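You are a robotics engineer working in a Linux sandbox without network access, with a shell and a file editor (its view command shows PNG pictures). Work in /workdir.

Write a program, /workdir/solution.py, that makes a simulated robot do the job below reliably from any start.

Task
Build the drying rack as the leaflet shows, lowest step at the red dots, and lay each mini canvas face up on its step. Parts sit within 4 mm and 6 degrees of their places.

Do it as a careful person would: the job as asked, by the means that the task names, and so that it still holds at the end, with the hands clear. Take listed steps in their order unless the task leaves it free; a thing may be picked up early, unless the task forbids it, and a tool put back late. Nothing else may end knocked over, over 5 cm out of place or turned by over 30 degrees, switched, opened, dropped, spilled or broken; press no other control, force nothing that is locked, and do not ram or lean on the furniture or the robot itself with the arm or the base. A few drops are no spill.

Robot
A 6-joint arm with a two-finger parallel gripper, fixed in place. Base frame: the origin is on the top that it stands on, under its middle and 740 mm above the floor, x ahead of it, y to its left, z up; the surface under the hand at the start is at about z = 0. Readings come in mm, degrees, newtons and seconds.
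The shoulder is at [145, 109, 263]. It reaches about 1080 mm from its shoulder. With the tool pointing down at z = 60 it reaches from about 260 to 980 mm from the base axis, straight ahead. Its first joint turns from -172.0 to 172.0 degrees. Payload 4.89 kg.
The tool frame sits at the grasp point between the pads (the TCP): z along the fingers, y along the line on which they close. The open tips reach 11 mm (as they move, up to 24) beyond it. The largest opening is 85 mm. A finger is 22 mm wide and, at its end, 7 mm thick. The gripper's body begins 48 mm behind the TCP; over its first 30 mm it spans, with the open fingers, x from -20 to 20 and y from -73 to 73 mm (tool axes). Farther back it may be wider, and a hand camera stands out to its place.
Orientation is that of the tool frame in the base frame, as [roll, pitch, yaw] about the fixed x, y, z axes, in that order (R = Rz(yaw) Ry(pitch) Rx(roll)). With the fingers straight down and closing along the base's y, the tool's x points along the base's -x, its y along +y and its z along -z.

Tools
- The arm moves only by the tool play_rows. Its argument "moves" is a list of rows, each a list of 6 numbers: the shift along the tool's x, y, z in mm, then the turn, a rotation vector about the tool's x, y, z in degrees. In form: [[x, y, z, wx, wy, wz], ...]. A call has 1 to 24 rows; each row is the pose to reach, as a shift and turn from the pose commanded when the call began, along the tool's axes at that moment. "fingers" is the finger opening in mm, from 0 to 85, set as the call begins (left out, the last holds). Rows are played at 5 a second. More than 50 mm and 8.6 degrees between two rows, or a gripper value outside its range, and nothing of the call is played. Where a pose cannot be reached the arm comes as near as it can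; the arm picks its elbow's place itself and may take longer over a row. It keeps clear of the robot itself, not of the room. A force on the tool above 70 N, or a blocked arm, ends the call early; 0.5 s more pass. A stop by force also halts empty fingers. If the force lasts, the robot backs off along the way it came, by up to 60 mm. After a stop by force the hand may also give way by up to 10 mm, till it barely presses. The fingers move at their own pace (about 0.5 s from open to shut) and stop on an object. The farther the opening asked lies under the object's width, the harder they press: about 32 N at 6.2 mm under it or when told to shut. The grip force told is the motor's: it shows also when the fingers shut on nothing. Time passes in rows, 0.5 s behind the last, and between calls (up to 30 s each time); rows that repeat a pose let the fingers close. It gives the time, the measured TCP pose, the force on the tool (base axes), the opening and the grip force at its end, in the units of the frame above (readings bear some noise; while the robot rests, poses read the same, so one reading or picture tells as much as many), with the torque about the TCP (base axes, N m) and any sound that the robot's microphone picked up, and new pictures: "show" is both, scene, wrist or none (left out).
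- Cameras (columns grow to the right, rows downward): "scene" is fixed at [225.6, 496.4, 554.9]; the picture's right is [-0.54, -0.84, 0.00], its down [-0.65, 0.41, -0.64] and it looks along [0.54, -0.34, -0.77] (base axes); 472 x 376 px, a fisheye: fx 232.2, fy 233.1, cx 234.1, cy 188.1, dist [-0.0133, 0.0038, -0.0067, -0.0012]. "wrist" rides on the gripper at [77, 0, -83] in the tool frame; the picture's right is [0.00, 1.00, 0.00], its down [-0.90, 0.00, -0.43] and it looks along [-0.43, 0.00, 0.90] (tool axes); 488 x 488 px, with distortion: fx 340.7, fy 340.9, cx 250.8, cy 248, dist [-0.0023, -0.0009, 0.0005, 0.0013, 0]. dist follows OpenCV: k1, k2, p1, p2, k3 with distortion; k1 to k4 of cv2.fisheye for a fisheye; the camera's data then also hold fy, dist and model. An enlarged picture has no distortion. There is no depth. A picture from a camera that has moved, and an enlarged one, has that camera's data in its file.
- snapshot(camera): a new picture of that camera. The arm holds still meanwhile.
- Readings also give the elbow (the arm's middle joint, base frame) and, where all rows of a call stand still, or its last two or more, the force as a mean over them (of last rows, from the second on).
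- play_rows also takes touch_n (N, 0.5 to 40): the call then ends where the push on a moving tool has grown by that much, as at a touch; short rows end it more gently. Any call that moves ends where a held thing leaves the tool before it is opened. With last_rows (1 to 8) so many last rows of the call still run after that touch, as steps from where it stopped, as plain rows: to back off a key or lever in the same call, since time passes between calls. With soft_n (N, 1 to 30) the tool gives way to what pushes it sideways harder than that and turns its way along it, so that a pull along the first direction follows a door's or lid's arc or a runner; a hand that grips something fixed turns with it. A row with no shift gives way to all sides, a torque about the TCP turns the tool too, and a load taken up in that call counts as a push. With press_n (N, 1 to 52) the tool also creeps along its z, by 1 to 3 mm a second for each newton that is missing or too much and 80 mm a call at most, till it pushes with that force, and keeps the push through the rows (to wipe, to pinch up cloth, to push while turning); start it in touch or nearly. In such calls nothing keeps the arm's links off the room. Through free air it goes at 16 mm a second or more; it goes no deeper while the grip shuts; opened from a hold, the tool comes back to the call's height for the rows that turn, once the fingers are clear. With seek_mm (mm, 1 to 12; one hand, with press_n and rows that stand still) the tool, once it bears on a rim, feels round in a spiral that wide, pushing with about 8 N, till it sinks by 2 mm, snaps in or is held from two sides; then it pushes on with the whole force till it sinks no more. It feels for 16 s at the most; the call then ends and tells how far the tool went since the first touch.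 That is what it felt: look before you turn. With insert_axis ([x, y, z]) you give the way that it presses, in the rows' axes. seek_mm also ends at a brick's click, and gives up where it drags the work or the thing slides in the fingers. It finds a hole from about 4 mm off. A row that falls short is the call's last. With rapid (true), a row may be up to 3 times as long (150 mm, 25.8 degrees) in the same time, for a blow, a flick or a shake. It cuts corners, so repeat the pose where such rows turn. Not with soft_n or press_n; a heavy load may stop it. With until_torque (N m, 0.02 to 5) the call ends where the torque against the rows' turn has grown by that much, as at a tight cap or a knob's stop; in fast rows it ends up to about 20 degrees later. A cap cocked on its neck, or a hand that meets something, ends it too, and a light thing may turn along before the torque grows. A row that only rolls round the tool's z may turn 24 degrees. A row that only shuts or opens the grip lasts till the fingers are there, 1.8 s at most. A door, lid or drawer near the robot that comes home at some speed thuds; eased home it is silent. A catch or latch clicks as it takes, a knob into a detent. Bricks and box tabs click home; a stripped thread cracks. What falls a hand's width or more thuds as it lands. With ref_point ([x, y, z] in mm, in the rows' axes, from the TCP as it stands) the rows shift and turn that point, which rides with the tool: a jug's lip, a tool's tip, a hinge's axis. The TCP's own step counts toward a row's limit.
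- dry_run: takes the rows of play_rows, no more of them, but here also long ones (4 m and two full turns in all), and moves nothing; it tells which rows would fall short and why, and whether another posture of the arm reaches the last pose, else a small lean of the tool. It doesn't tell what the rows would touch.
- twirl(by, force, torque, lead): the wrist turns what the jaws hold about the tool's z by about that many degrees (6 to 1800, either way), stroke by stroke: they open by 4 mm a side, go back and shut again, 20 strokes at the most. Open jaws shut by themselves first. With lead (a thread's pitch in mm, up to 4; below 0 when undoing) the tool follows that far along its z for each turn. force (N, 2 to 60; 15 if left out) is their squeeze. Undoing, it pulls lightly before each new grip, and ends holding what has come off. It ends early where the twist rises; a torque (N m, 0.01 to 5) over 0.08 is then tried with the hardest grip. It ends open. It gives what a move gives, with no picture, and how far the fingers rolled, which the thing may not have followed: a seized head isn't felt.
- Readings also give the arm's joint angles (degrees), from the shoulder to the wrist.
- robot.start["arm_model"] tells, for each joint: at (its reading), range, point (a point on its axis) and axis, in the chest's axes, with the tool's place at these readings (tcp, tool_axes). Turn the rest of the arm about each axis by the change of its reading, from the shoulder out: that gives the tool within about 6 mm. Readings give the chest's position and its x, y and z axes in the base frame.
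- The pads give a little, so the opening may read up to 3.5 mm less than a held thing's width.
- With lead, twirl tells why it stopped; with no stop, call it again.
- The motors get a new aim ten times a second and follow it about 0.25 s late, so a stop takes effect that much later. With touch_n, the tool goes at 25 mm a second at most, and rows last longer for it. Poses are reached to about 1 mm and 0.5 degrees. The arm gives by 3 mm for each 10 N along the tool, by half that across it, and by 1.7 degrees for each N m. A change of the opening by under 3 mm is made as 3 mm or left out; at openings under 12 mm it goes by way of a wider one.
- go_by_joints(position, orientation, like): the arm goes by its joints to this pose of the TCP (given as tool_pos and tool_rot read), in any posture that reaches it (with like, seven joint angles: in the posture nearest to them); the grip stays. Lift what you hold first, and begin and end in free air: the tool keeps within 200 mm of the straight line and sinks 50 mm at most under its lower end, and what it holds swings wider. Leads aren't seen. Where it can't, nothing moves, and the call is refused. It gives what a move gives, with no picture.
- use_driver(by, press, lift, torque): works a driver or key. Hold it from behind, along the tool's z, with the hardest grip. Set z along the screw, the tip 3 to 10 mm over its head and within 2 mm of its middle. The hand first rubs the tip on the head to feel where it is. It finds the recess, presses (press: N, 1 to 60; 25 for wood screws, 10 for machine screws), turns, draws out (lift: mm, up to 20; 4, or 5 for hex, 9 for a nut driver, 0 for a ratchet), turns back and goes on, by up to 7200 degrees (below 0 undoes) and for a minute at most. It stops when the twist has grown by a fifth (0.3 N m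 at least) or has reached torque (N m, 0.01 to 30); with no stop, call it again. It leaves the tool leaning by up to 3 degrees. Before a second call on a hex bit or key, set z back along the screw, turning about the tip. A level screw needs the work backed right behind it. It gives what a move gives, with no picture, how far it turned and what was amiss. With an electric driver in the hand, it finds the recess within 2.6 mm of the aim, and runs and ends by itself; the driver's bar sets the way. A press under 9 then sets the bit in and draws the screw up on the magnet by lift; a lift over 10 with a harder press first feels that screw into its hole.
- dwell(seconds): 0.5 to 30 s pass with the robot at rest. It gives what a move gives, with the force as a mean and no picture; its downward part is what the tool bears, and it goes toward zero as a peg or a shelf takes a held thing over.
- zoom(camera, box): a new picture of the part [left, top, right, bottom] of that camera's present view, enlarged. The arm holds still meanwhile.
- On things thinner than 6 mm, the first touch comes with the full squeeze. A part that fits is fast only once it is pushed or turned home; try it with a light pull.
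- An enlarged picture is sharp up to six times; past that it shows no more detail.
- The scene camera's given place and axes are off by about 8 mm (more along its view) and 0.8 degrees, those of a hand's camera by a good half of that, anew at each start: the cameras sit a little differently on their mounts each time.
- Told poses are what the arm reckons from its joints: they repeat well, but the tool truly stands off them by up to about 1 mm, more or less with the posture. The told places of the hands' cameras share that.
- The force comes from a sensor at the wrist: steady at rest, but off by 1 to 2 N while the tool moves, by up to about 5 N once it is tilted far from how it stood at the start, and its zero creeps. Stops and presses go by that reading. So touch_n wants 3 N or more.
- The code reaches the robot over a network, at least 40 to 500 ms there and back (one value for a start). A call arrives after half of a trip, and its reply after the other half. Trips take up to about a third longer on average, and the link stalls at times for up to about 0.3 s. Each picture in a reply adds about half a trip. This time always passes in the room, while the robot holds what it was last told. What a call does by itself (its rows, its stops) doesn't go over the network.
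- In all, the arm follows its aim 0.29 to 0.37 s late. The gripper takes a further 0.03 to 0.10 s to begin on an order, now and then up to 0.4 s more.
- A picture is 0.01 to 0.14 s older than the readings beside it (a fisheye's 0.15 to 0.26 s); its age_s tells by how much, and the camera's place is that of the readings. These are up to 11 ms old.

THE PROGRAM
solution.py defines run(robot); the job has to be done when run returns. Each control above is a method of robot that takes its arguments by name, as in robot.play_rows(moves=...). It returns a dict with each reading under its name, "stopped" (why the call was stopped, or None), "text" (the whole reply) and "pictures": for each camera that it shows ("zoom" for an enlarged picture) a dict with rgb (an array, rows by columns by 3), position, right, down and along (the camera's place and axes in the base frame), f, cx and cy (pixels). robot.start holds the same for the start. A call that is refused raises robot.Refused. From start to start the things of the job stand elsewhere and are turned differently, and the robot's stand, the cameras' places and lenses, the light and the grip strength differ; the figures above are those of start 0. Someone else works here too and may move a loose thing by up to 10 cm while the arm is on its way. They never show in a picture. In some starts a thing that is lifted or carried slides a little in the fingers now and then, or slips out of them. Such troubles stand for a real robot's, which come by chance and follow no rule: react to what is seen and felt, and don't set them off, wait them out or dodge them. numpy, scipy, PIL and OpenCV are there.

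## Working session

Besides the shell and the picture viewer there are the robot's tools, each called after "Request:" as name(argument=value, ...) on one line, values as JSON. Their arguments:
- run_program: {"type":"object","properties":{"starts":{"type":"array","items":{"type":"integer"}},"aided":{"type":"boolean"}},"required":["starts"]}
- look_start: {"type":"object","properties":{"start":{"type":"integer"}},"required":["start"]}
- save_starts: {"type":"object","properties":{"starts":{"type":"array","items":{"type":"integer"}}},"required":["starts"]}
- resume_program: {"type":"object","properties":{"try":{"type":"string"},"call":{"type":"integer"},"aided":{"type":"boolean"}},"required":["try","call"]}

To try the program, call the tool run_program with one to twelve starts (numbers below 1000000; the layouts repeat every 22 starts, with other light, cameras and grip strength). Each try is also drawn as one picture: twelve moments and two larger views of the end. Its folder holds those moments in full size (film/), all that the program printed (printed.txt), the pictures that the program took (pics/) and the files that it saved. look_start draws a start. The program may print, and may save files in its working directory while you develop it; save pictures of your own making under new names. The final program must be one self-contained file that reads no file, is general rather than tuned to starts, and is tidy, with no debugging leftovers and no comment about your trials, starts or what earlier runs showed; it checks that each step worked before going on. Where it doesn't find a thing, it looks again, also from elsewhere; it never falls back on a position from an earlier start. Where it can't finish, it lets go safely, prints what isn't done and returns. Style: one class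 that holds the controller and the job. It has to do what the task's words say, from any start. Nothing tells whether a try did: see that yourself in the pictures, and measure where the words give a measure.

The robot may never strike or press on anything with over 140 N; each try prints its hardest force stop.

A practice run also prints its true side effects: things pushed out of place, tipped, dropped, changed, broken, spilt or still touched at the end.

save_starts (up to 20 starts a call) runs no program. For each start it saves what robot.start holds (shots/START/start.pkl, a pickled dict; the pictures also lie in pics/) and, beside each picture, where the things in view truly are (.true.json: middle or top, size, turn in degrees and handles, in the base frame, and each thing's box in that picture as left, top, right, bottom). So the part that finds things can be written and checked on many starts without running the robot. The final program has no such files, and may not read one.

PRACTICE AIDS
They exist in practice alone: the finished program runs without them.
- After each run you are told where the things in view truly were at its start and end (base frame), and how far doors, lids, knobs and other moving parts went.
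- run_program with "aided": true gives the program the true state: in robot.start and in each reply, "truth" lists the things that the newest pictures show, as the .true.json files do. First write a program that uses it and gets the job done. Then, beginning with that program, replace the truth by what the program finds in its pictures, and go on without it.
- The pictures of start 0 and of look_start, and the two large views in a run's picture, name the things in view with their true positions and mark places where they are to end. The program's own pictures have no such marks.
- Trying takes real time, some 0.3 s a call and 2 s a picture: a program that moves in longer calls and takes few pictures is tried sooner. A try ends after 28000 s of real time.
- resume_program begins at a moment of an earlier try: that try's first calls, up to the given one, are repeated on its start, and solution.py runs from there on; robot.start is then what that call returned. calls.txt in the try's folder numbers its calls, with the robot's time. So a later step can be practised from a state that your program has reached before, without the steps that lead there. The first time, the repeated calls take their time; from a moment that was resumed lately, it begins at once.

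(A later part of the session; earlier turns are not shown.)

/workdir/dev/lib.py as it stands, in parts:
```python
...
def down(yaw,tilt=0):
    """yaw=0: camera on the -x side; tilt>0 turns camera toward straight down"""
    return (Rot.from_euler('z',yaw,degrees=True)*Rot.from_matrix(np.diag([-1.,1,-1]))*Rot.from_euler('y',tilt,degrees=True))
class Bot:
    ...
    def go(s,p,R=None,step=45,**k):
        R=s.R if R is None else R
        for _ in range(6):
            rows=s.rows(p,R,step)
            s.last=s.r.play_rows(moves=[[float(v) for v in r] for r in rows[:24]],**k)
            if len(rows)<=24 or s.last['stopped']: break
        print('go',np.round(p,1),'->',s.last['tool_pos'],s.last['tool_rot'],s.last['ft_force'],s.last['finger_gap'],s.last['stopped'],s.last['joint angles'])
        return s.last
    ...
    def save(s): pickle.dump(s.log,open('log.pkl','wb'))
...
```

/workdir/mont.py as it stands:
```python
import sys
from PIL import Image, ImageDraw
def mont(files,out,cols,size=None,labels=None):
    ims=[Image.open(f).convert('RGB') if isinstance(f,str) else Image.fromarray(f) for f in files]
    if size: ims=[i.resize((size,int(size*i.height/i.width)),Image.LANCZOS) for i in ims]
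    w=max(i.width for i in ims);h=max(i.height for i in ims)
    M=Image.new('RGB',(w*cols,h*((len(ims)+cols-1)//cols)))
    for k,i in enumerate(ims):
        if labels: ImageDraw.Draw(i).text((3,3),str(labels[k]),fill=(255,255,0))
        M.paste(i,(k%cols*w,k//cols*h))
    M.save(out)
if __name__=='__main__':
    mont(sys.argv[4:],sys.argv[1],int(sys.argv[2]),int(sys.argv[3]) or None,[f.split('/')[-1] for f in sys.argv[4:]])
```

```bash
cd /workdir; grep '^\[2\|^\[3' runs/004_start0/printed.txt | cut -c1-700; python3 -c "
import pickle
from mont import *
L=pickle.load(open('runs/004_start0/log.pkl','rb'))
print([(i,l[0]) for i,l in enumerate(L)])
mont([l[1]['rgb'] for l in L[12:]],'/tmp/b.png',4,488,range(12,40))
"
```

```text
[222, 67, 80] [180.   0. 180.] {'stopped': None, 'text': "would fall short: row 1 (row 1: the arm would meet the robot's body; short by 92.0 mm and 0.0 degrees; no clear posture reaches the last pose from here; it does with the tool turned by [-11.0, 11.0, 0.0] degrees about the base axes)", 'would fall short': "row 1 (row 1: the arm would meet the robot's body; short by 92.0 mm and 0.0 degrees; no clear posture reaches the last pose from here; it does with the tool turned by [-11.0, 11.0, 0.0] degrees about the base axes)", 'truth': [{'name': 'drip tray', 'centre': [315.0, -144.0, 15.0], 'size': [152.0, 200.0, 30.0], 'yaw': -88.0, 'tilt': 0, 'foot_top_z': [0.0, 30.0]}, {'name': 'stepped sid
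[222, 67, 80] [-180.    0.  -90.] {'stopped': None, 'text': "would fall short: row 1 (row 1: the arm would meet the robot's body; short by 89.0 mm and 27.0 degrees; no clear posture reaches the last pose from here; it does with the tool turned by [-15.0, 0.0, 0.0] degrees about the base axes)", 'would fall short': "row 1 (row 1: the arm would meet the robot's body; short by 89.0 mm and 27.0 degrees; no clear posture reaches the last pose from here; it does with the tool turned by [-15.0, 0.0, 0.0] degrees about the base axes)", 'truth': [{'name': 'drip tray', 'centre': [315.0, -144.0, 15.0], 'size': [152.0, 200.0, 30.0], 'yaw': -88.0, 'tilt': 0, 'foot_top_z': [0.0, 30.0]}, {'name': 'stepped 
[222, 67, 80] [180.   0.  90.] {'stopped': None, 'text': "would fall short: row 1 (row 1: the arm would meet the robot's body; short by 89.0 mm and 27.0 degrees; no clear posture reaches the last pose from here; it does with the tool turned by [-15.0, 0.0, 0.0] degrees about the base axes)", 'would fall short': "row 1 (row 1: the arm would meet the robot's body; short by 89.0 mm and 27.0 degrees; no clear posture reaches the last pose from here; it does with the tool turned by [-15.0, 0.0, 0.0] degrees about the base axes)", 'truth': [{'name': 'drip tray', 'centre': [315.0, -144.0, 15.0], 'size': [152.0, 200.0, 30.0], 'yaw': -88.0, 'tilt': 0, 'foot_top_z': [0.0, 30.0]}, {'name': 'stepped sid
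[222, 67, 200] [180.   0.  90.] {'stopped': None, 'text': "would fall short: row 1 (row 1: the arm would meet the robot's body; short by 33.0 mm and 13.0 degrees; no clear posture reaches the last pose from here; it does with the tool turned by [-15.0, 0.0, 0.0] degrees about the base axes)", 'would fall short': "row 1 (row 1: the arm would meet the robot's body; short by 33.0 mm and 13.0 degrees; no clear posture reaches the last pose from here; it does with the tool turned by [-15.0, 0.0, 0.0] degrees about the base axes)", 'truth': [{'name': 'drip tray', 'centre': [315.0, -144.0, 15.0], 'size': [152.0, 200.0, 30.0], 'yaw': -88.0, 'tilt': 0, 'foot_top_z': [0.0, 30.0]}, {'name': 'stepped si
[222, 67, 80] [-180.    0.   -1.] {'stopped': None, 'text': "would fall short: row 1 (row 1: the arm would meet the robot's body; short by 90.0 mm and 53.0 degrees; no clear posture reaches the last pose from here; it does with the tool turned by [-15.0, 0.0, 0.0] degrees about the base axes)", 'would fall short': "row 1 (row 1: the arm would meet the robot's body; short by 90.0 mm and 53.0 degrees; no clear posture reaches the last pose from here; it does with the tool turned by [-15.0, 0.0, 0.0] degrees about the base axes)", 'truth': [{'name': 'drip tray', 'centre': [315.0, -144.0, 15.0], 'size': [152.0, 200.0, 30.0], 'yaw': -88.0, 'tilt': 0, 'foot_top_z': [0.0, 30.0]}, {'name': 'stepped 
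[240, 67, 80] [-180.    0.  -90.] {'stopped': None, 'text': "would fall short: row 1 (row 1: the arm would meet the robot's body; short by 79.0 mm and 24.0 degrees; another posture of the arm reaches the last pose)", 'would fall short': "row 1 (row 1: the arm would meet the robot's body; short by 79.0 mm and 24.0 degrees; another posture of the arm reaches the last pose)", 'truth': [{'name': 'drip tray', 'centre': [315.0, -144.0, 15.0], 'size': [152.0, 200.0, 30.0], 'yaw': -88.0, 'tilt': 0, 'foot_top_z': [0.0, 30.0]}, {'name': 'stepped side', 'centre': [327.0, 279.0, 72.0], 'size': [9.0, 216.0, 128.0], 'yaw': -106.0, 'tilt': 0, 'foot_top_z': [8.0, 136.0]}, {'name': 'stepped side', 'centre': 
[240, 67, 80] [180.   0.  90.] {'stopped': None, 'text': "would fall short: row 1 (row 1: the arm would meet the robot's body; short by 78.0 mm and 23.0 degrees; another posture of the arm reaches the last pose)", 'would fall short': "row 1 (row 1: the arm would meet the robot's body; short by 78.0 mm and 23.0 degrees; another posture of the arm reaches the last pose)", 'truth': [{'name': 'drip tray', 'centre': [315.0, -144.0, 15.0], 'size': [152.0, 200.0, 30.0], 'yaw': -88.0, 'tilt': 0, 'foot_top_z': [0.0, 30.0]}, {'name': 'stepped side', 'centre': [327.0, 279.0, 72.0], 'size': [9.0, 216.0, 128.0], 'yaw': -106.0, 'tilt': 0, 'foot_top_z': [8.0, 136.0]}, {'name': 'stepped side', 'centre': [31
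[310, 67, 40] [180.   0. 180.] {'stopped': None, 'text': "would fall short: row 1 (row 1: the arm would meet the robot's body; short by 42.0 mm and 0.0 degrees; no clear posture reaches the last pose from here; it does with the tool turned by [-11.0, 11.0, 0.0] degrees about the base axes)", 'would fall short': "row 1 (row 1: the arm would meet the robot's body; short by 42.0 mm and 0.0 degrees; no clear posture reaches the last pose from here; it does with the tool turned by [-11.0, 11.0, 0.0] degrees about the base axes)", 'truth': [{'name': 'drip tray', 'centre': [315.0, -144.0, 15.0], 'size': [152.0, 200.0, 30.0], 'yaw': -88.0, 'tilt': 0, 'foot_top_z': [0.0, 30.0]}, {'name': 'stepped sid
[(0, 'base'), (1, 'base'), (2, 'base'), (3, 'base'), (4, 'base'), (5, 'base'), (6, 'base'), (7, 'base'), (8, 'base'), (9, 'base'), (10, 'base'), (11, 'base'), (12, 'basez'), (13, 'basez'), (14, 'basez'), (15, 'basez'), (16, 'side'), (17, 'sidez'), (18, 'sidez'), (19, 'sidez'), (20, 'sidetop'), (21, 'sidetopz'), (22, 'sidetopz'), (23, 'rails'), (24, 'railz'), (25, 'railz'), (26, 'tray'), (27, 'tray')]
```

View /tmp/b.png

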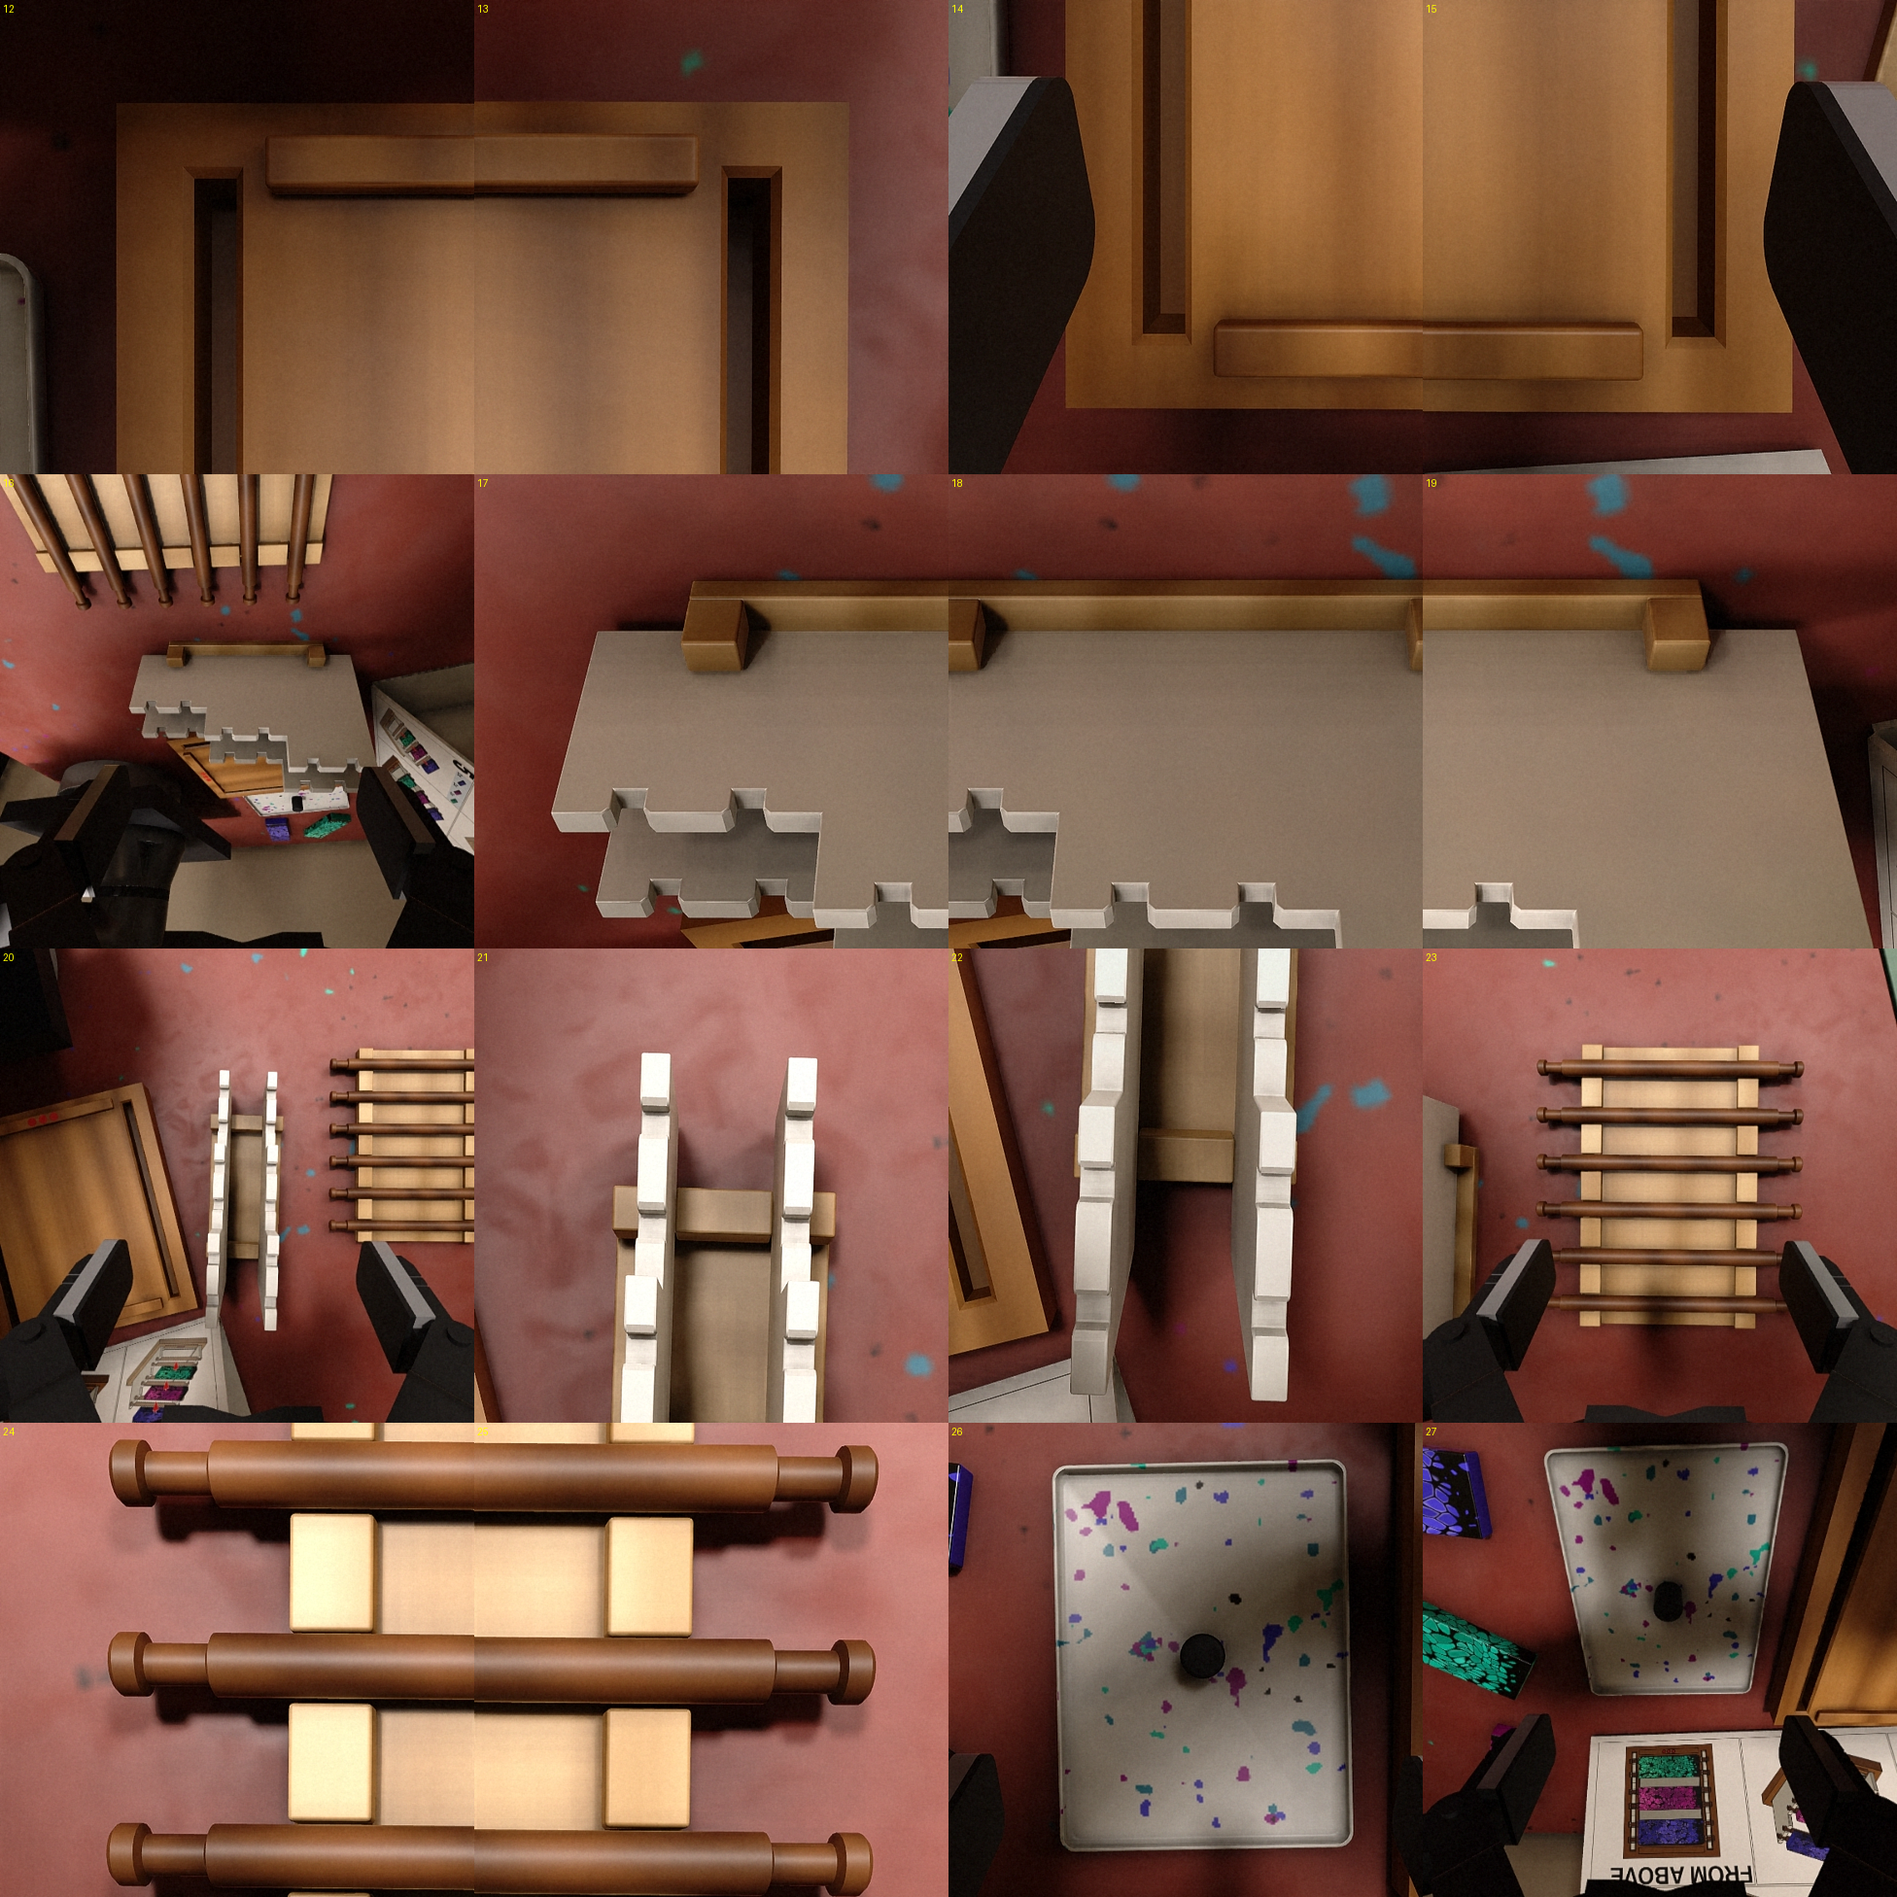

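```bash
cd /workdir; cat > dev/ba.py <<'E'
import numpy as np, pickle, cv2
from scipy.spatial.transform import Rotation as Rot
from scipy.optimize import least_squares
from scipy.ndimage import map_coordinates, gaussian_filter1d
def cam(pic,c):
    R=np.array([pic['right'],pic['down'],pic['along']]).T
    u,_,v=np.linalg.svd(R);R=u@v
    return R@Rot.from_rotvec(c[3:6],degrees=True).as_matrix(), np.array(pic['position'])+R@c[:3]
def proj(pic,c,P):
    R,t=cam(pic,c);Q=(P-t)@R;x=Q[...,0]/Q[...,2];y=Q[...,1]/Q[...,2]
    if len(c)>6: x=x*(1+c[6]/100);y=y*(1+c[6]/100)
    if 'dist' in pic:
        k1,k2,p1,p2,k3=pic['dist'];r=x*x+y*y;g=1+k1*r+k2*r*r
        x,y=x*g+2*p1*x*y+p2*(r+2*x*x),y*g+p1*(r+2*y*y)+2*p2*x*y
    return np.stack([pic['f']*x+pic['cx'],pic.get('fy',pic['f'])*y+pic['cy']],-1)
def rect(pic,c,o,a,b,w,h,s):
    X,Y=np.meshgrid(np.arange(w)/s,np.arange(h)/s)
    P=np.array(o)+X[...,None]*np.array(a)+Y[...,None]*np.array(b)
    uv=proj(pic,c,P).astype(np.float32)
    return cv2.remap(pic['rgb'],uv[...,0],uv[...,1],cv2.INTER_CUBIC)
def search(pic,uv,n,rng,ch):
    s=np.arange(-rng,rng+.01,.5)
    pts=uv[:,None]+s[None,:,None]*n[:,None]
    tg=np.stack([-n[:,1],n[:,0]],1)
    pr=sum(map_coordinates(ch,[(pts+k*tg[:,None])[...,1],(pts+k*tg[:,None])[...,0]],order=1,cval=np.nan) for k in(-2,-1,0,1,2))/5
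    g=-gaussian_filter1d(pr,2,axis=1,order=1)
    g=np.nan_to_num(g);i=np.clip(g.argmax(1),1,len(s)-2);k=np.arange(len(i))
    a,b,d=g[k,i-1],g[k,i],g[k,i+1]
    return s[i]+.5*np.clip(.5*(a-d)/(a-2*b+d-1e-9),-1,1),b
if __name__=='__main__':
    L=pickle.load(open('runs/004_start0/log.pkl','rb'))
    pics=[L[i][1] for i in (1,3,5,7,9,11,12,13,14,15)]
    def world(x,P): return Rot.from_euler('z',x[9],degrees=True).apply(P)+[x[7],x[8],x[10]]
    x=np.r_[np.zeros(7),310,67,0,29]
    C=np.array([[-125,-110,0],[125,-110,0],[125,110,0],[-125,110,0.]])
    for rng in (14,8,4,3):
        obs=[]
        for pic in pics:
            im=cv2.GaussianBlur(pic['rgb'].astype(float),(0,0),.7);ch=np.log(im[...,1]+8)
            for k in range(4):
                A,B=C[k],C[(k+1)%4];d=(B-A)/np.linalg.norm(B-A);out=np.array([d[1],-d[0],0])
                if (cam(pic,x[:7])[1]-world(x,A))@out>-2: continue
                P=A+(B-A)*np.linspace(.03,.97,40)[:,None]
                uv=proj(pic,x[:7],world(x,P));t=proj(pic,x[:7],world(x,P+d))-uv;t/=np.linalg.norm(t,axis=1)[:,None]
                n=np.stack([t[:,1],-t[:,0]],1);o=proj(pic,x[:7],world(x,P+out))-uv;n*=np.sign((n*o).sum(1))[:,None]
                s,g=search(pic,uv,n,rng*pic['f']/500,ch);ok=g>.02
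                if ok.sum()>3: obs.append((pic,P[ok],(uv+s[:,None]*n)[ok],n[ok]))
        f=lambda x:np.concatenate([((proj(p,x[:7],world(x,P))-u)*n).sum(1)*500/p['f'] for p,P,u,n in obs]+[x[6:7]*W])
        for W in (100,0.01)[:1+(rng==3)]:
            r=least_squares(f,x,loss='cauchy',f_scale=max(.3,rng/8));x=r.x
            print(rng,np.round(x,2),np.median(abs(r.fun)))
            if W==100: x0=x.copy()
    for p,P,u,n in obs: print(round(p['f']),len(P),np.round(np.median(((proj(p,x[:7],world(x,P))-u)*n).sum(1)*300/p['f']),2),end=' | ')
    np.save('dev/cal0.npy',x0)
E
python3 dev/ba.py
```

```text
14 [ 9.0000e-02  3.5500e+00 -5.1600e+00  1.0000e-02 -2.5000e-01  9.0000e-02
  0.0000e+00  3.1129e+02  6.7340e+01 -3.3000e-01  2.9170e+01] 0.17077286478872067
8 [ 9.000e-02  3.720e+00 -5.040e+00  4.000e-02 -2.500e-01  1.200e-01
  0.000e+00  3.113e+02  6.734e+01 -3.600e-01  2.906e+01] 0.1565409830701347
4 [ 1.0000e-01  3.8100e+00 -5.0600e+00  5.0000e-02 -2.5000e-01  1.3000e-01
  0.0000e+00  3.1129e+02  6.7340e+01 -3.7000e-01  2.9100e+01] 0.14619264746397514
3 [ 9.0000e-02  3.8500e+00 -5.0700e+00  6.0000e-02 -2.5000e-01  1.3000e-01
  0.0000e+00  3.1129e+02  6.7350e+01 -3.8000e-01  2.9120e+01] 0.13809029866048317
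3 [ 1.0000e-02  3.7400e+00 -6.0500e+00  4.0000e-02 -2.4000e-01  1.1000e-01
  3.4000e-01  3.1129e+02  6.7340e+01 -3.5000e-01  2.8990e+01] 0.138906655783817
518 40 0.06 | 518 40 -0.08 | 518 40 -0.06 | 518 40 -0.04 | 518 40 -0.01 | 518 33 0.03 | 518 39 0.18 | 518 33 -0.01 | 518 40 0.16 | 518 31 0.11 | 518 34 -0.06 | 518 31 0.03 | 518 29 0.01 | 518 37 0.02 | 518 34 -0.01 | 518 21 -0.1 | 518 40 -0.04 | 518 40 -0.05 | 518 40 0.06 | 518 40 -0.11 | 518 40 -0.17 | 518 31 -0.07 | 518 36 -0.17 | 1379 13 0.08 | 1379 15 0.29 | 1383 13 0.17 | 1383 15 0.24 | 1380 7 0.11 | 1380 15 0.03 | 1387 15 -0.08 | 1387 9 0.2 | 
```

```bash
cd /workdir; cat > dev/meas.py <<'E'
import sys;sys.path.insert(0,'dev')
from ba import *
L=pickle.load(open('runs/004_start0/log.pkl','rb'));x=np.load('dev/cal0.npy');c=x[:7]
def grid(im,s,x0,y0,dy=1,st=10):
    im=np.ascontiguousarray((255*(im/255.)**.7).astype(np.uint8))
    for i in range(int(np.ceil(x0/st))*st,int(x0+im.shape[1]/s),st):
        u=int(round((i-x0)*s));cv2.line(im,(u,0),(u,8),(0,255,255));cv2.putText(im,str(i),(u+1,20),0,.35,(0,255,255))
        for j in range(-300,300,st): cv2.circle(im,(u,int(round((j-y0)*s*dy))),1,(0,255,255),-1)
    for j in range(-300,300,st): cv2.putText(im,str(j),(0,int(round((j-y0)*s*dy))+4),0,.35,(0,255,255))
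    return im
def ax(yaw): a=np.radians(yaw);return np.array([np.cos(a),np.sin(a),0]),np.array([-np.sin(a),np.cos(a),0])
u,v=ax(x[9]);o=np.array([x[7],x[8],x[10]])
a=grid(rect(L[13][1],c,o-130*u+50*v,v,u,520,400,8),8,50,-130)
b=grid(rect(L[15][1],c,o+80*u+50*v,v,u,520,400,8),8,50,80)
u,v=ax(-14.3);o=np.array([324,459,14])
d=grid(rect(L[25][1],c,o-110*u+40*v,v,u,520,400,8),8,40,-110)
u,v=ax(-16.2);o=np.array([328.3,279.3,8])+4.5*v;z=np.array([0,0,1.])
ims=[rect(L[k][1],c,o-115*u+135*z,u,-z,1560,950,6.8) for k in (16,17,18,19)]
e=ims[0]
for i in ims[1:]: m=cv2.erode((i.sum(2)>0).astype(np.uint8),np.ones((15,15)))>0;e[m]=i[m]
e=grid(e,6.8,-115,135,-1)
cv2.imwrite('/tmp/a.png',np.vstack([np.hstack([a,b,d]),e])[...,::-1])
E
python3 dev/meas.py
```

```text
(no output)
```

View /tmp/a.png

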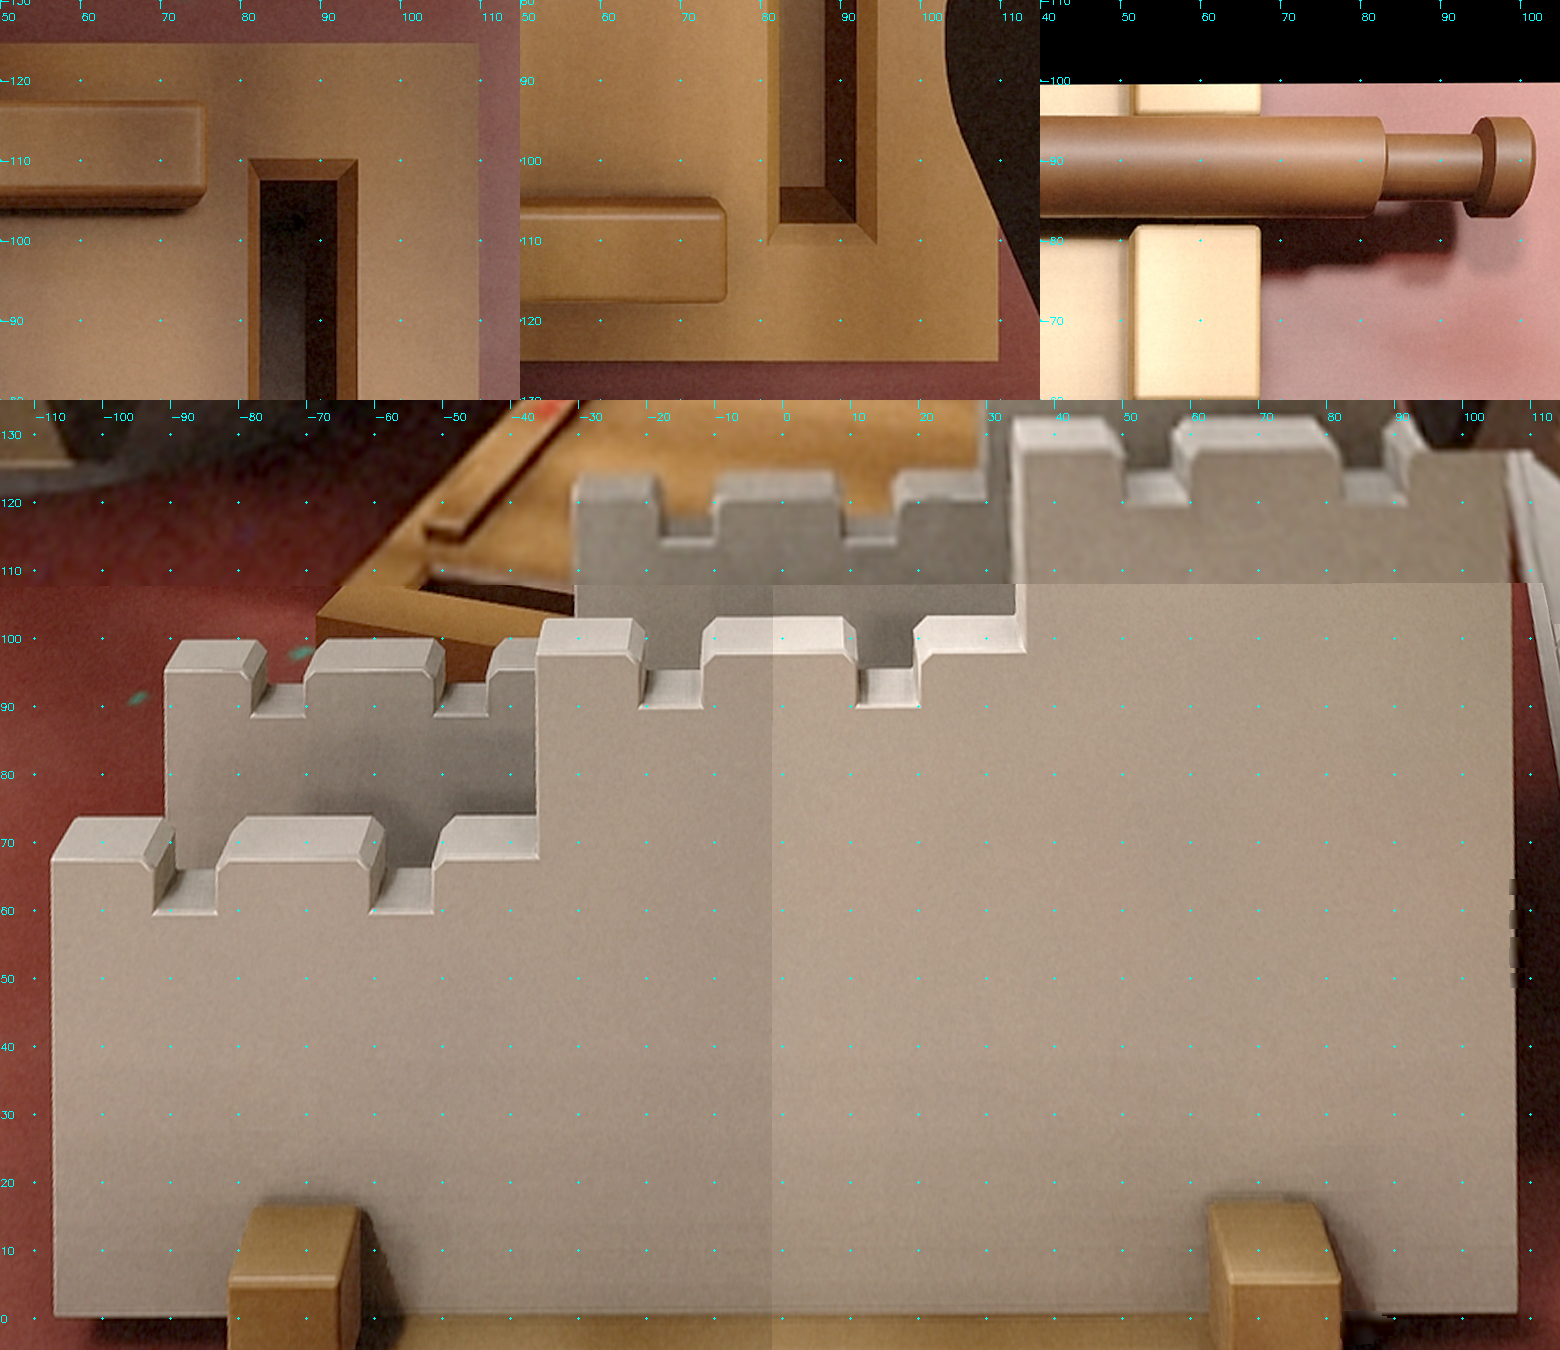

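```bash
cd /workdir
cat dev/lib.py > solution.py; cat >> solution.py <<'E'
def run(robot):
    b=Bot(robot)
    b.go([420,0,300],down(0))
    for k in range(3):
        r=robot.play_rows(moves=[[0,0,0,0,0,0]]); print('hold',r['tool_pos'],r['tool_rot'])
    for d in ([.5,0,0,0,0,0],[.5,0,0,0,0,0],[0,.3,0,0,0,0],[0,.3,0,0,0,0],[0,0,0,.2,0,0],[0,0,0,0,0,.3],[-1,-.6,0,-.2,0,-.3],[40,0,0,0,0,0],[-40,0,0,0,0,0],[0,40,0,0,0,0],[0,-40,0,0,0,0]):
        r=robot.play_rows(moves=[d,d]); print(d,r['tool_pos'],r['tool_rot'],r['time'],end=' | ')
        r=robot.play_rows(moves=[[0,0,0,0,0,0]]); print('hold',r['tool_pos'],r['tool_rot'],r['ft_force'])
    b.last=r
    rng=np.random.default_rng(0); out=[]
    for i in range(1100):
        az=rng.uniform(-110,110); rad=rng.uniform(140,340); z=rng.uniform(25,330)
        spin=rng.uniform(-140,170)
        t=rng.normal(0,17,2)+[0,-8]
        tilt=Rot.from_euler('z',az,degrees=True)*Rot.from_rotvec([t[0],-t[1],0],degrees=True)
        rows=[]
        for a,rr,zz,R in [(az/2,420,280,down(az/2-spin/2)),(az,420,max(z,150),tilt*down(-spin)),(az,rad,z,tilt*down(-spin))]:
            p=np.array([60+rr*np.cos(np.radians(a)),rr*np.sin(np.radians(a)),zz])
            w=(b.R.inv()*R).as_rotvec(degrees=True)
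            rows.append([float(v) for v in np.r_[b.R.inv().apply(p-b.p),w]])
        if np.linalg.norm(w)>175 or abs(az-spin)>170: continue
        try: r=robot.dry_run(moves=rows)
        except robot.Refused as e: print(e); continue
        out.append((p,R.as_matrix(),r['text']))
    pickle.dump(out,open('dry.pkl','wb'))
E
```

```text
(no output)
```

Request:
run_program(starts=[0])

```text
start 0: the program ran to its end; ended at 287 s after 977 calls; force stops 0; side effects: none; picture: runs/005_start0/film.png
truly, at the start (base frame, mm): drip tray middle [315.0, -144.0, 15.0], turned -88.0 degrees; stepped side middle [327.0, 279.0, 72.0], turned -106.0 degrees; stepped side middle [315.0, 236.0, 72.0], turned -106.0 degrees; wooden rail middle [235.0, 480.0, 14.0], turned -104.0 degrees; wooden rail middle [270.0, 472.0, 14.0], turned -104.0 degrees; wooden rail middle [305.0, 463.0, 14.0], turned -104.0 degrees; wooden rail middle [340.0, 454.0, 14.0], turned -104.0 degrees; wooden rail middle [375.0, 445.0, 14.0], turned -104.0 degrees; wooden rail middle [410.0, 437.0, 14.0], turned -104.0 degrees; green mini canvas middle [357.0, -340.0, 9.0], turned -122.0 degrees; magenta mini canvas middle [546.0, -328.0, 9.0], turned -19.0 degrees; violet mini canvas middle [236.0, -345.0, 9.0], turned -96.0 degrees; leaflet middle [563.0, -11.0, 133.0], turned -86.0 degrees; oak base middle [310.0, 67.0, 18.0], turned -90.0 degrees
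truly, at the end (base frame, mm): drip tray middle [315.0, -144.0, 15.0], turned -88.0 degrees; stepped side middle [327.0, 279.0, 72.0], turned -106.0 degrees; stepped side middle [315.0, 236.0, 72.0], turned -106.0 degrees; wooden rail middle [235.0, 480.0, 14.0], turned -104.0 degrees; wooden rail middle [270.0, 472.0, 14.0], turned -104.0 degrees; wooden rail middle [305.0, 463.0, 14.0], turned -104.0 degrees; wooden rail middle [340.0, 454.0, 14.0], turned -104.0 degrees; wooden rail middle [375.0, 445.0, 14.0], turned -104.0 degrees; wooden rail middle [410.0, 437.0, 14.0], turned -104.0 degrees; green mini canvas middle [357.0, -340.0, 9.0], turned -122.0 degrees; magenta mini canvas middle [546.0, -328.0, 9.0], turned -19.0 degrees; violet mini canvas middle [236.0, -345.0, 9.0], turned -96.0 degrees; leaflet middle [563.0, -11.0, 133.0], turned -86.0 degrees; oak base middle [310.0, 67.0, 18.0], turned -90.0 degrees; side stand middle [321.0, 257.0, 13.0], turned -106.0 degrees
go [420   0 300] -> [419.8, 0.2, 299.6] [-179.8, 0.0, 180.0] [0.2, 0.2, -0.3] 85.2 None [-21.7, -18.9, 0.0, 127.3, 108.4, 90.2, -21.7]
hold [420.1, -0.3, 299.5] [180.0, 0.0, -180.0]
hold [420.1, -0.3, 299.5] [-179.9, 0.0, -180.0]
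hold [420.1, -0.3, 299.5] [-179.9, 0.0, -180.0]
[0.5, 0, 0, 0, 0, 0] [420.1, -0.3, 299.5] [-179.9, 0.0, -180.0] 6.3 | hold [420.1, -0.3, 299.5] [-179.9, 0.0, -180.0] [0.2, 0.3, -0.5]
[0.5, 0, 0, 0, 0, 0] [419.3, 0.3, 299.5] [-179.9, 0.0, -180.0] 8.8 | hold [419.3, 0.3, 299.5] [-179.9, 0.0, -180.0] [0.5, 0.4, -0.8]
[0, 0.3, 0, 0, 0, 0] [419.3, 0.3, 299.5] [180.0, 0.0, -180.0] 11.2 | hold [419.3, 0.3, 299.5] [-179.9, 0.0, -180.0] [0.1, 0.2, -1.0]
[0, 0.3, 0, 0, 0, 0] [419.3, 0.3, 299.5] [-179.9, 0.0, -180.0] 13.7 | hold [419.3, 0.3, 299.5] [180.0, 0.0, -180.0] [0.1, 0.3, -1.0]
[0, 0, 0, 0.2, 0, 0] [419.3, 0.3, 299.5] [-179.9, 0.0, -180.0] 16.2 | hold [419.3, 0.3, 299.5] [-179.9, 0.0, -180.0] [0.2, 0.2, -0.6]
[0, 0, 0, 0, 0, 0.3] [419.3, 0.3, 299.5] [-179.9, 0.0, -180.0] 18.6 | hold [419.3, 0.3, 299.5] [-179.9, 0.0, -180.0] [0.2, 0.2, -0.9]
[-1, -0.6, 0, -0.2, 0, -0.3] [420.2, -0.4, 299.3] [-179.9, 0.0, -180.0] 21.1 | hold [420.2, -0.3, 299.3] [-179.9, 0.0, -180.0] [0.3, 0.2, -0.6]
[40, 0, 0, 0, 0, 0] [380.2, -0.2, 299.3] [180.0, 0.0, -180.0] 23.6 | hold [380.3, -0.2, 299.2] [-179.9, 0.0, -180.0] [0.2, -0.1, -0.2]
[-40, 0, 0, 0, 0, 0] [420.4, 0.5, 299.9] [-179.9, -0.1, -180.0] 26.0 | hold [420.3, 0.5, 299.9] [-179.9, 0.0, -180.0] [-0.7, -0.3, -0.1]
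[0, 40, 0, 0, 0, 0] [420.3, 39.7, 299.9] [-179.9, 0.0, -180.0] 28.4 | hold [420.2, 39.6, 299.9] [-179.9, 0.0, -180.0] [0.4, -0.1, 0.3]
[0, -40, 0, 0, 0, 0] [420.2, -0.2, 299.9] [180.0, 0.0, -180.0] 30.9 | hold [420.2, -0.1, 299.8] [-179.9, 0.0, -180.0] [-0.3, 0.3, -0.7]
```

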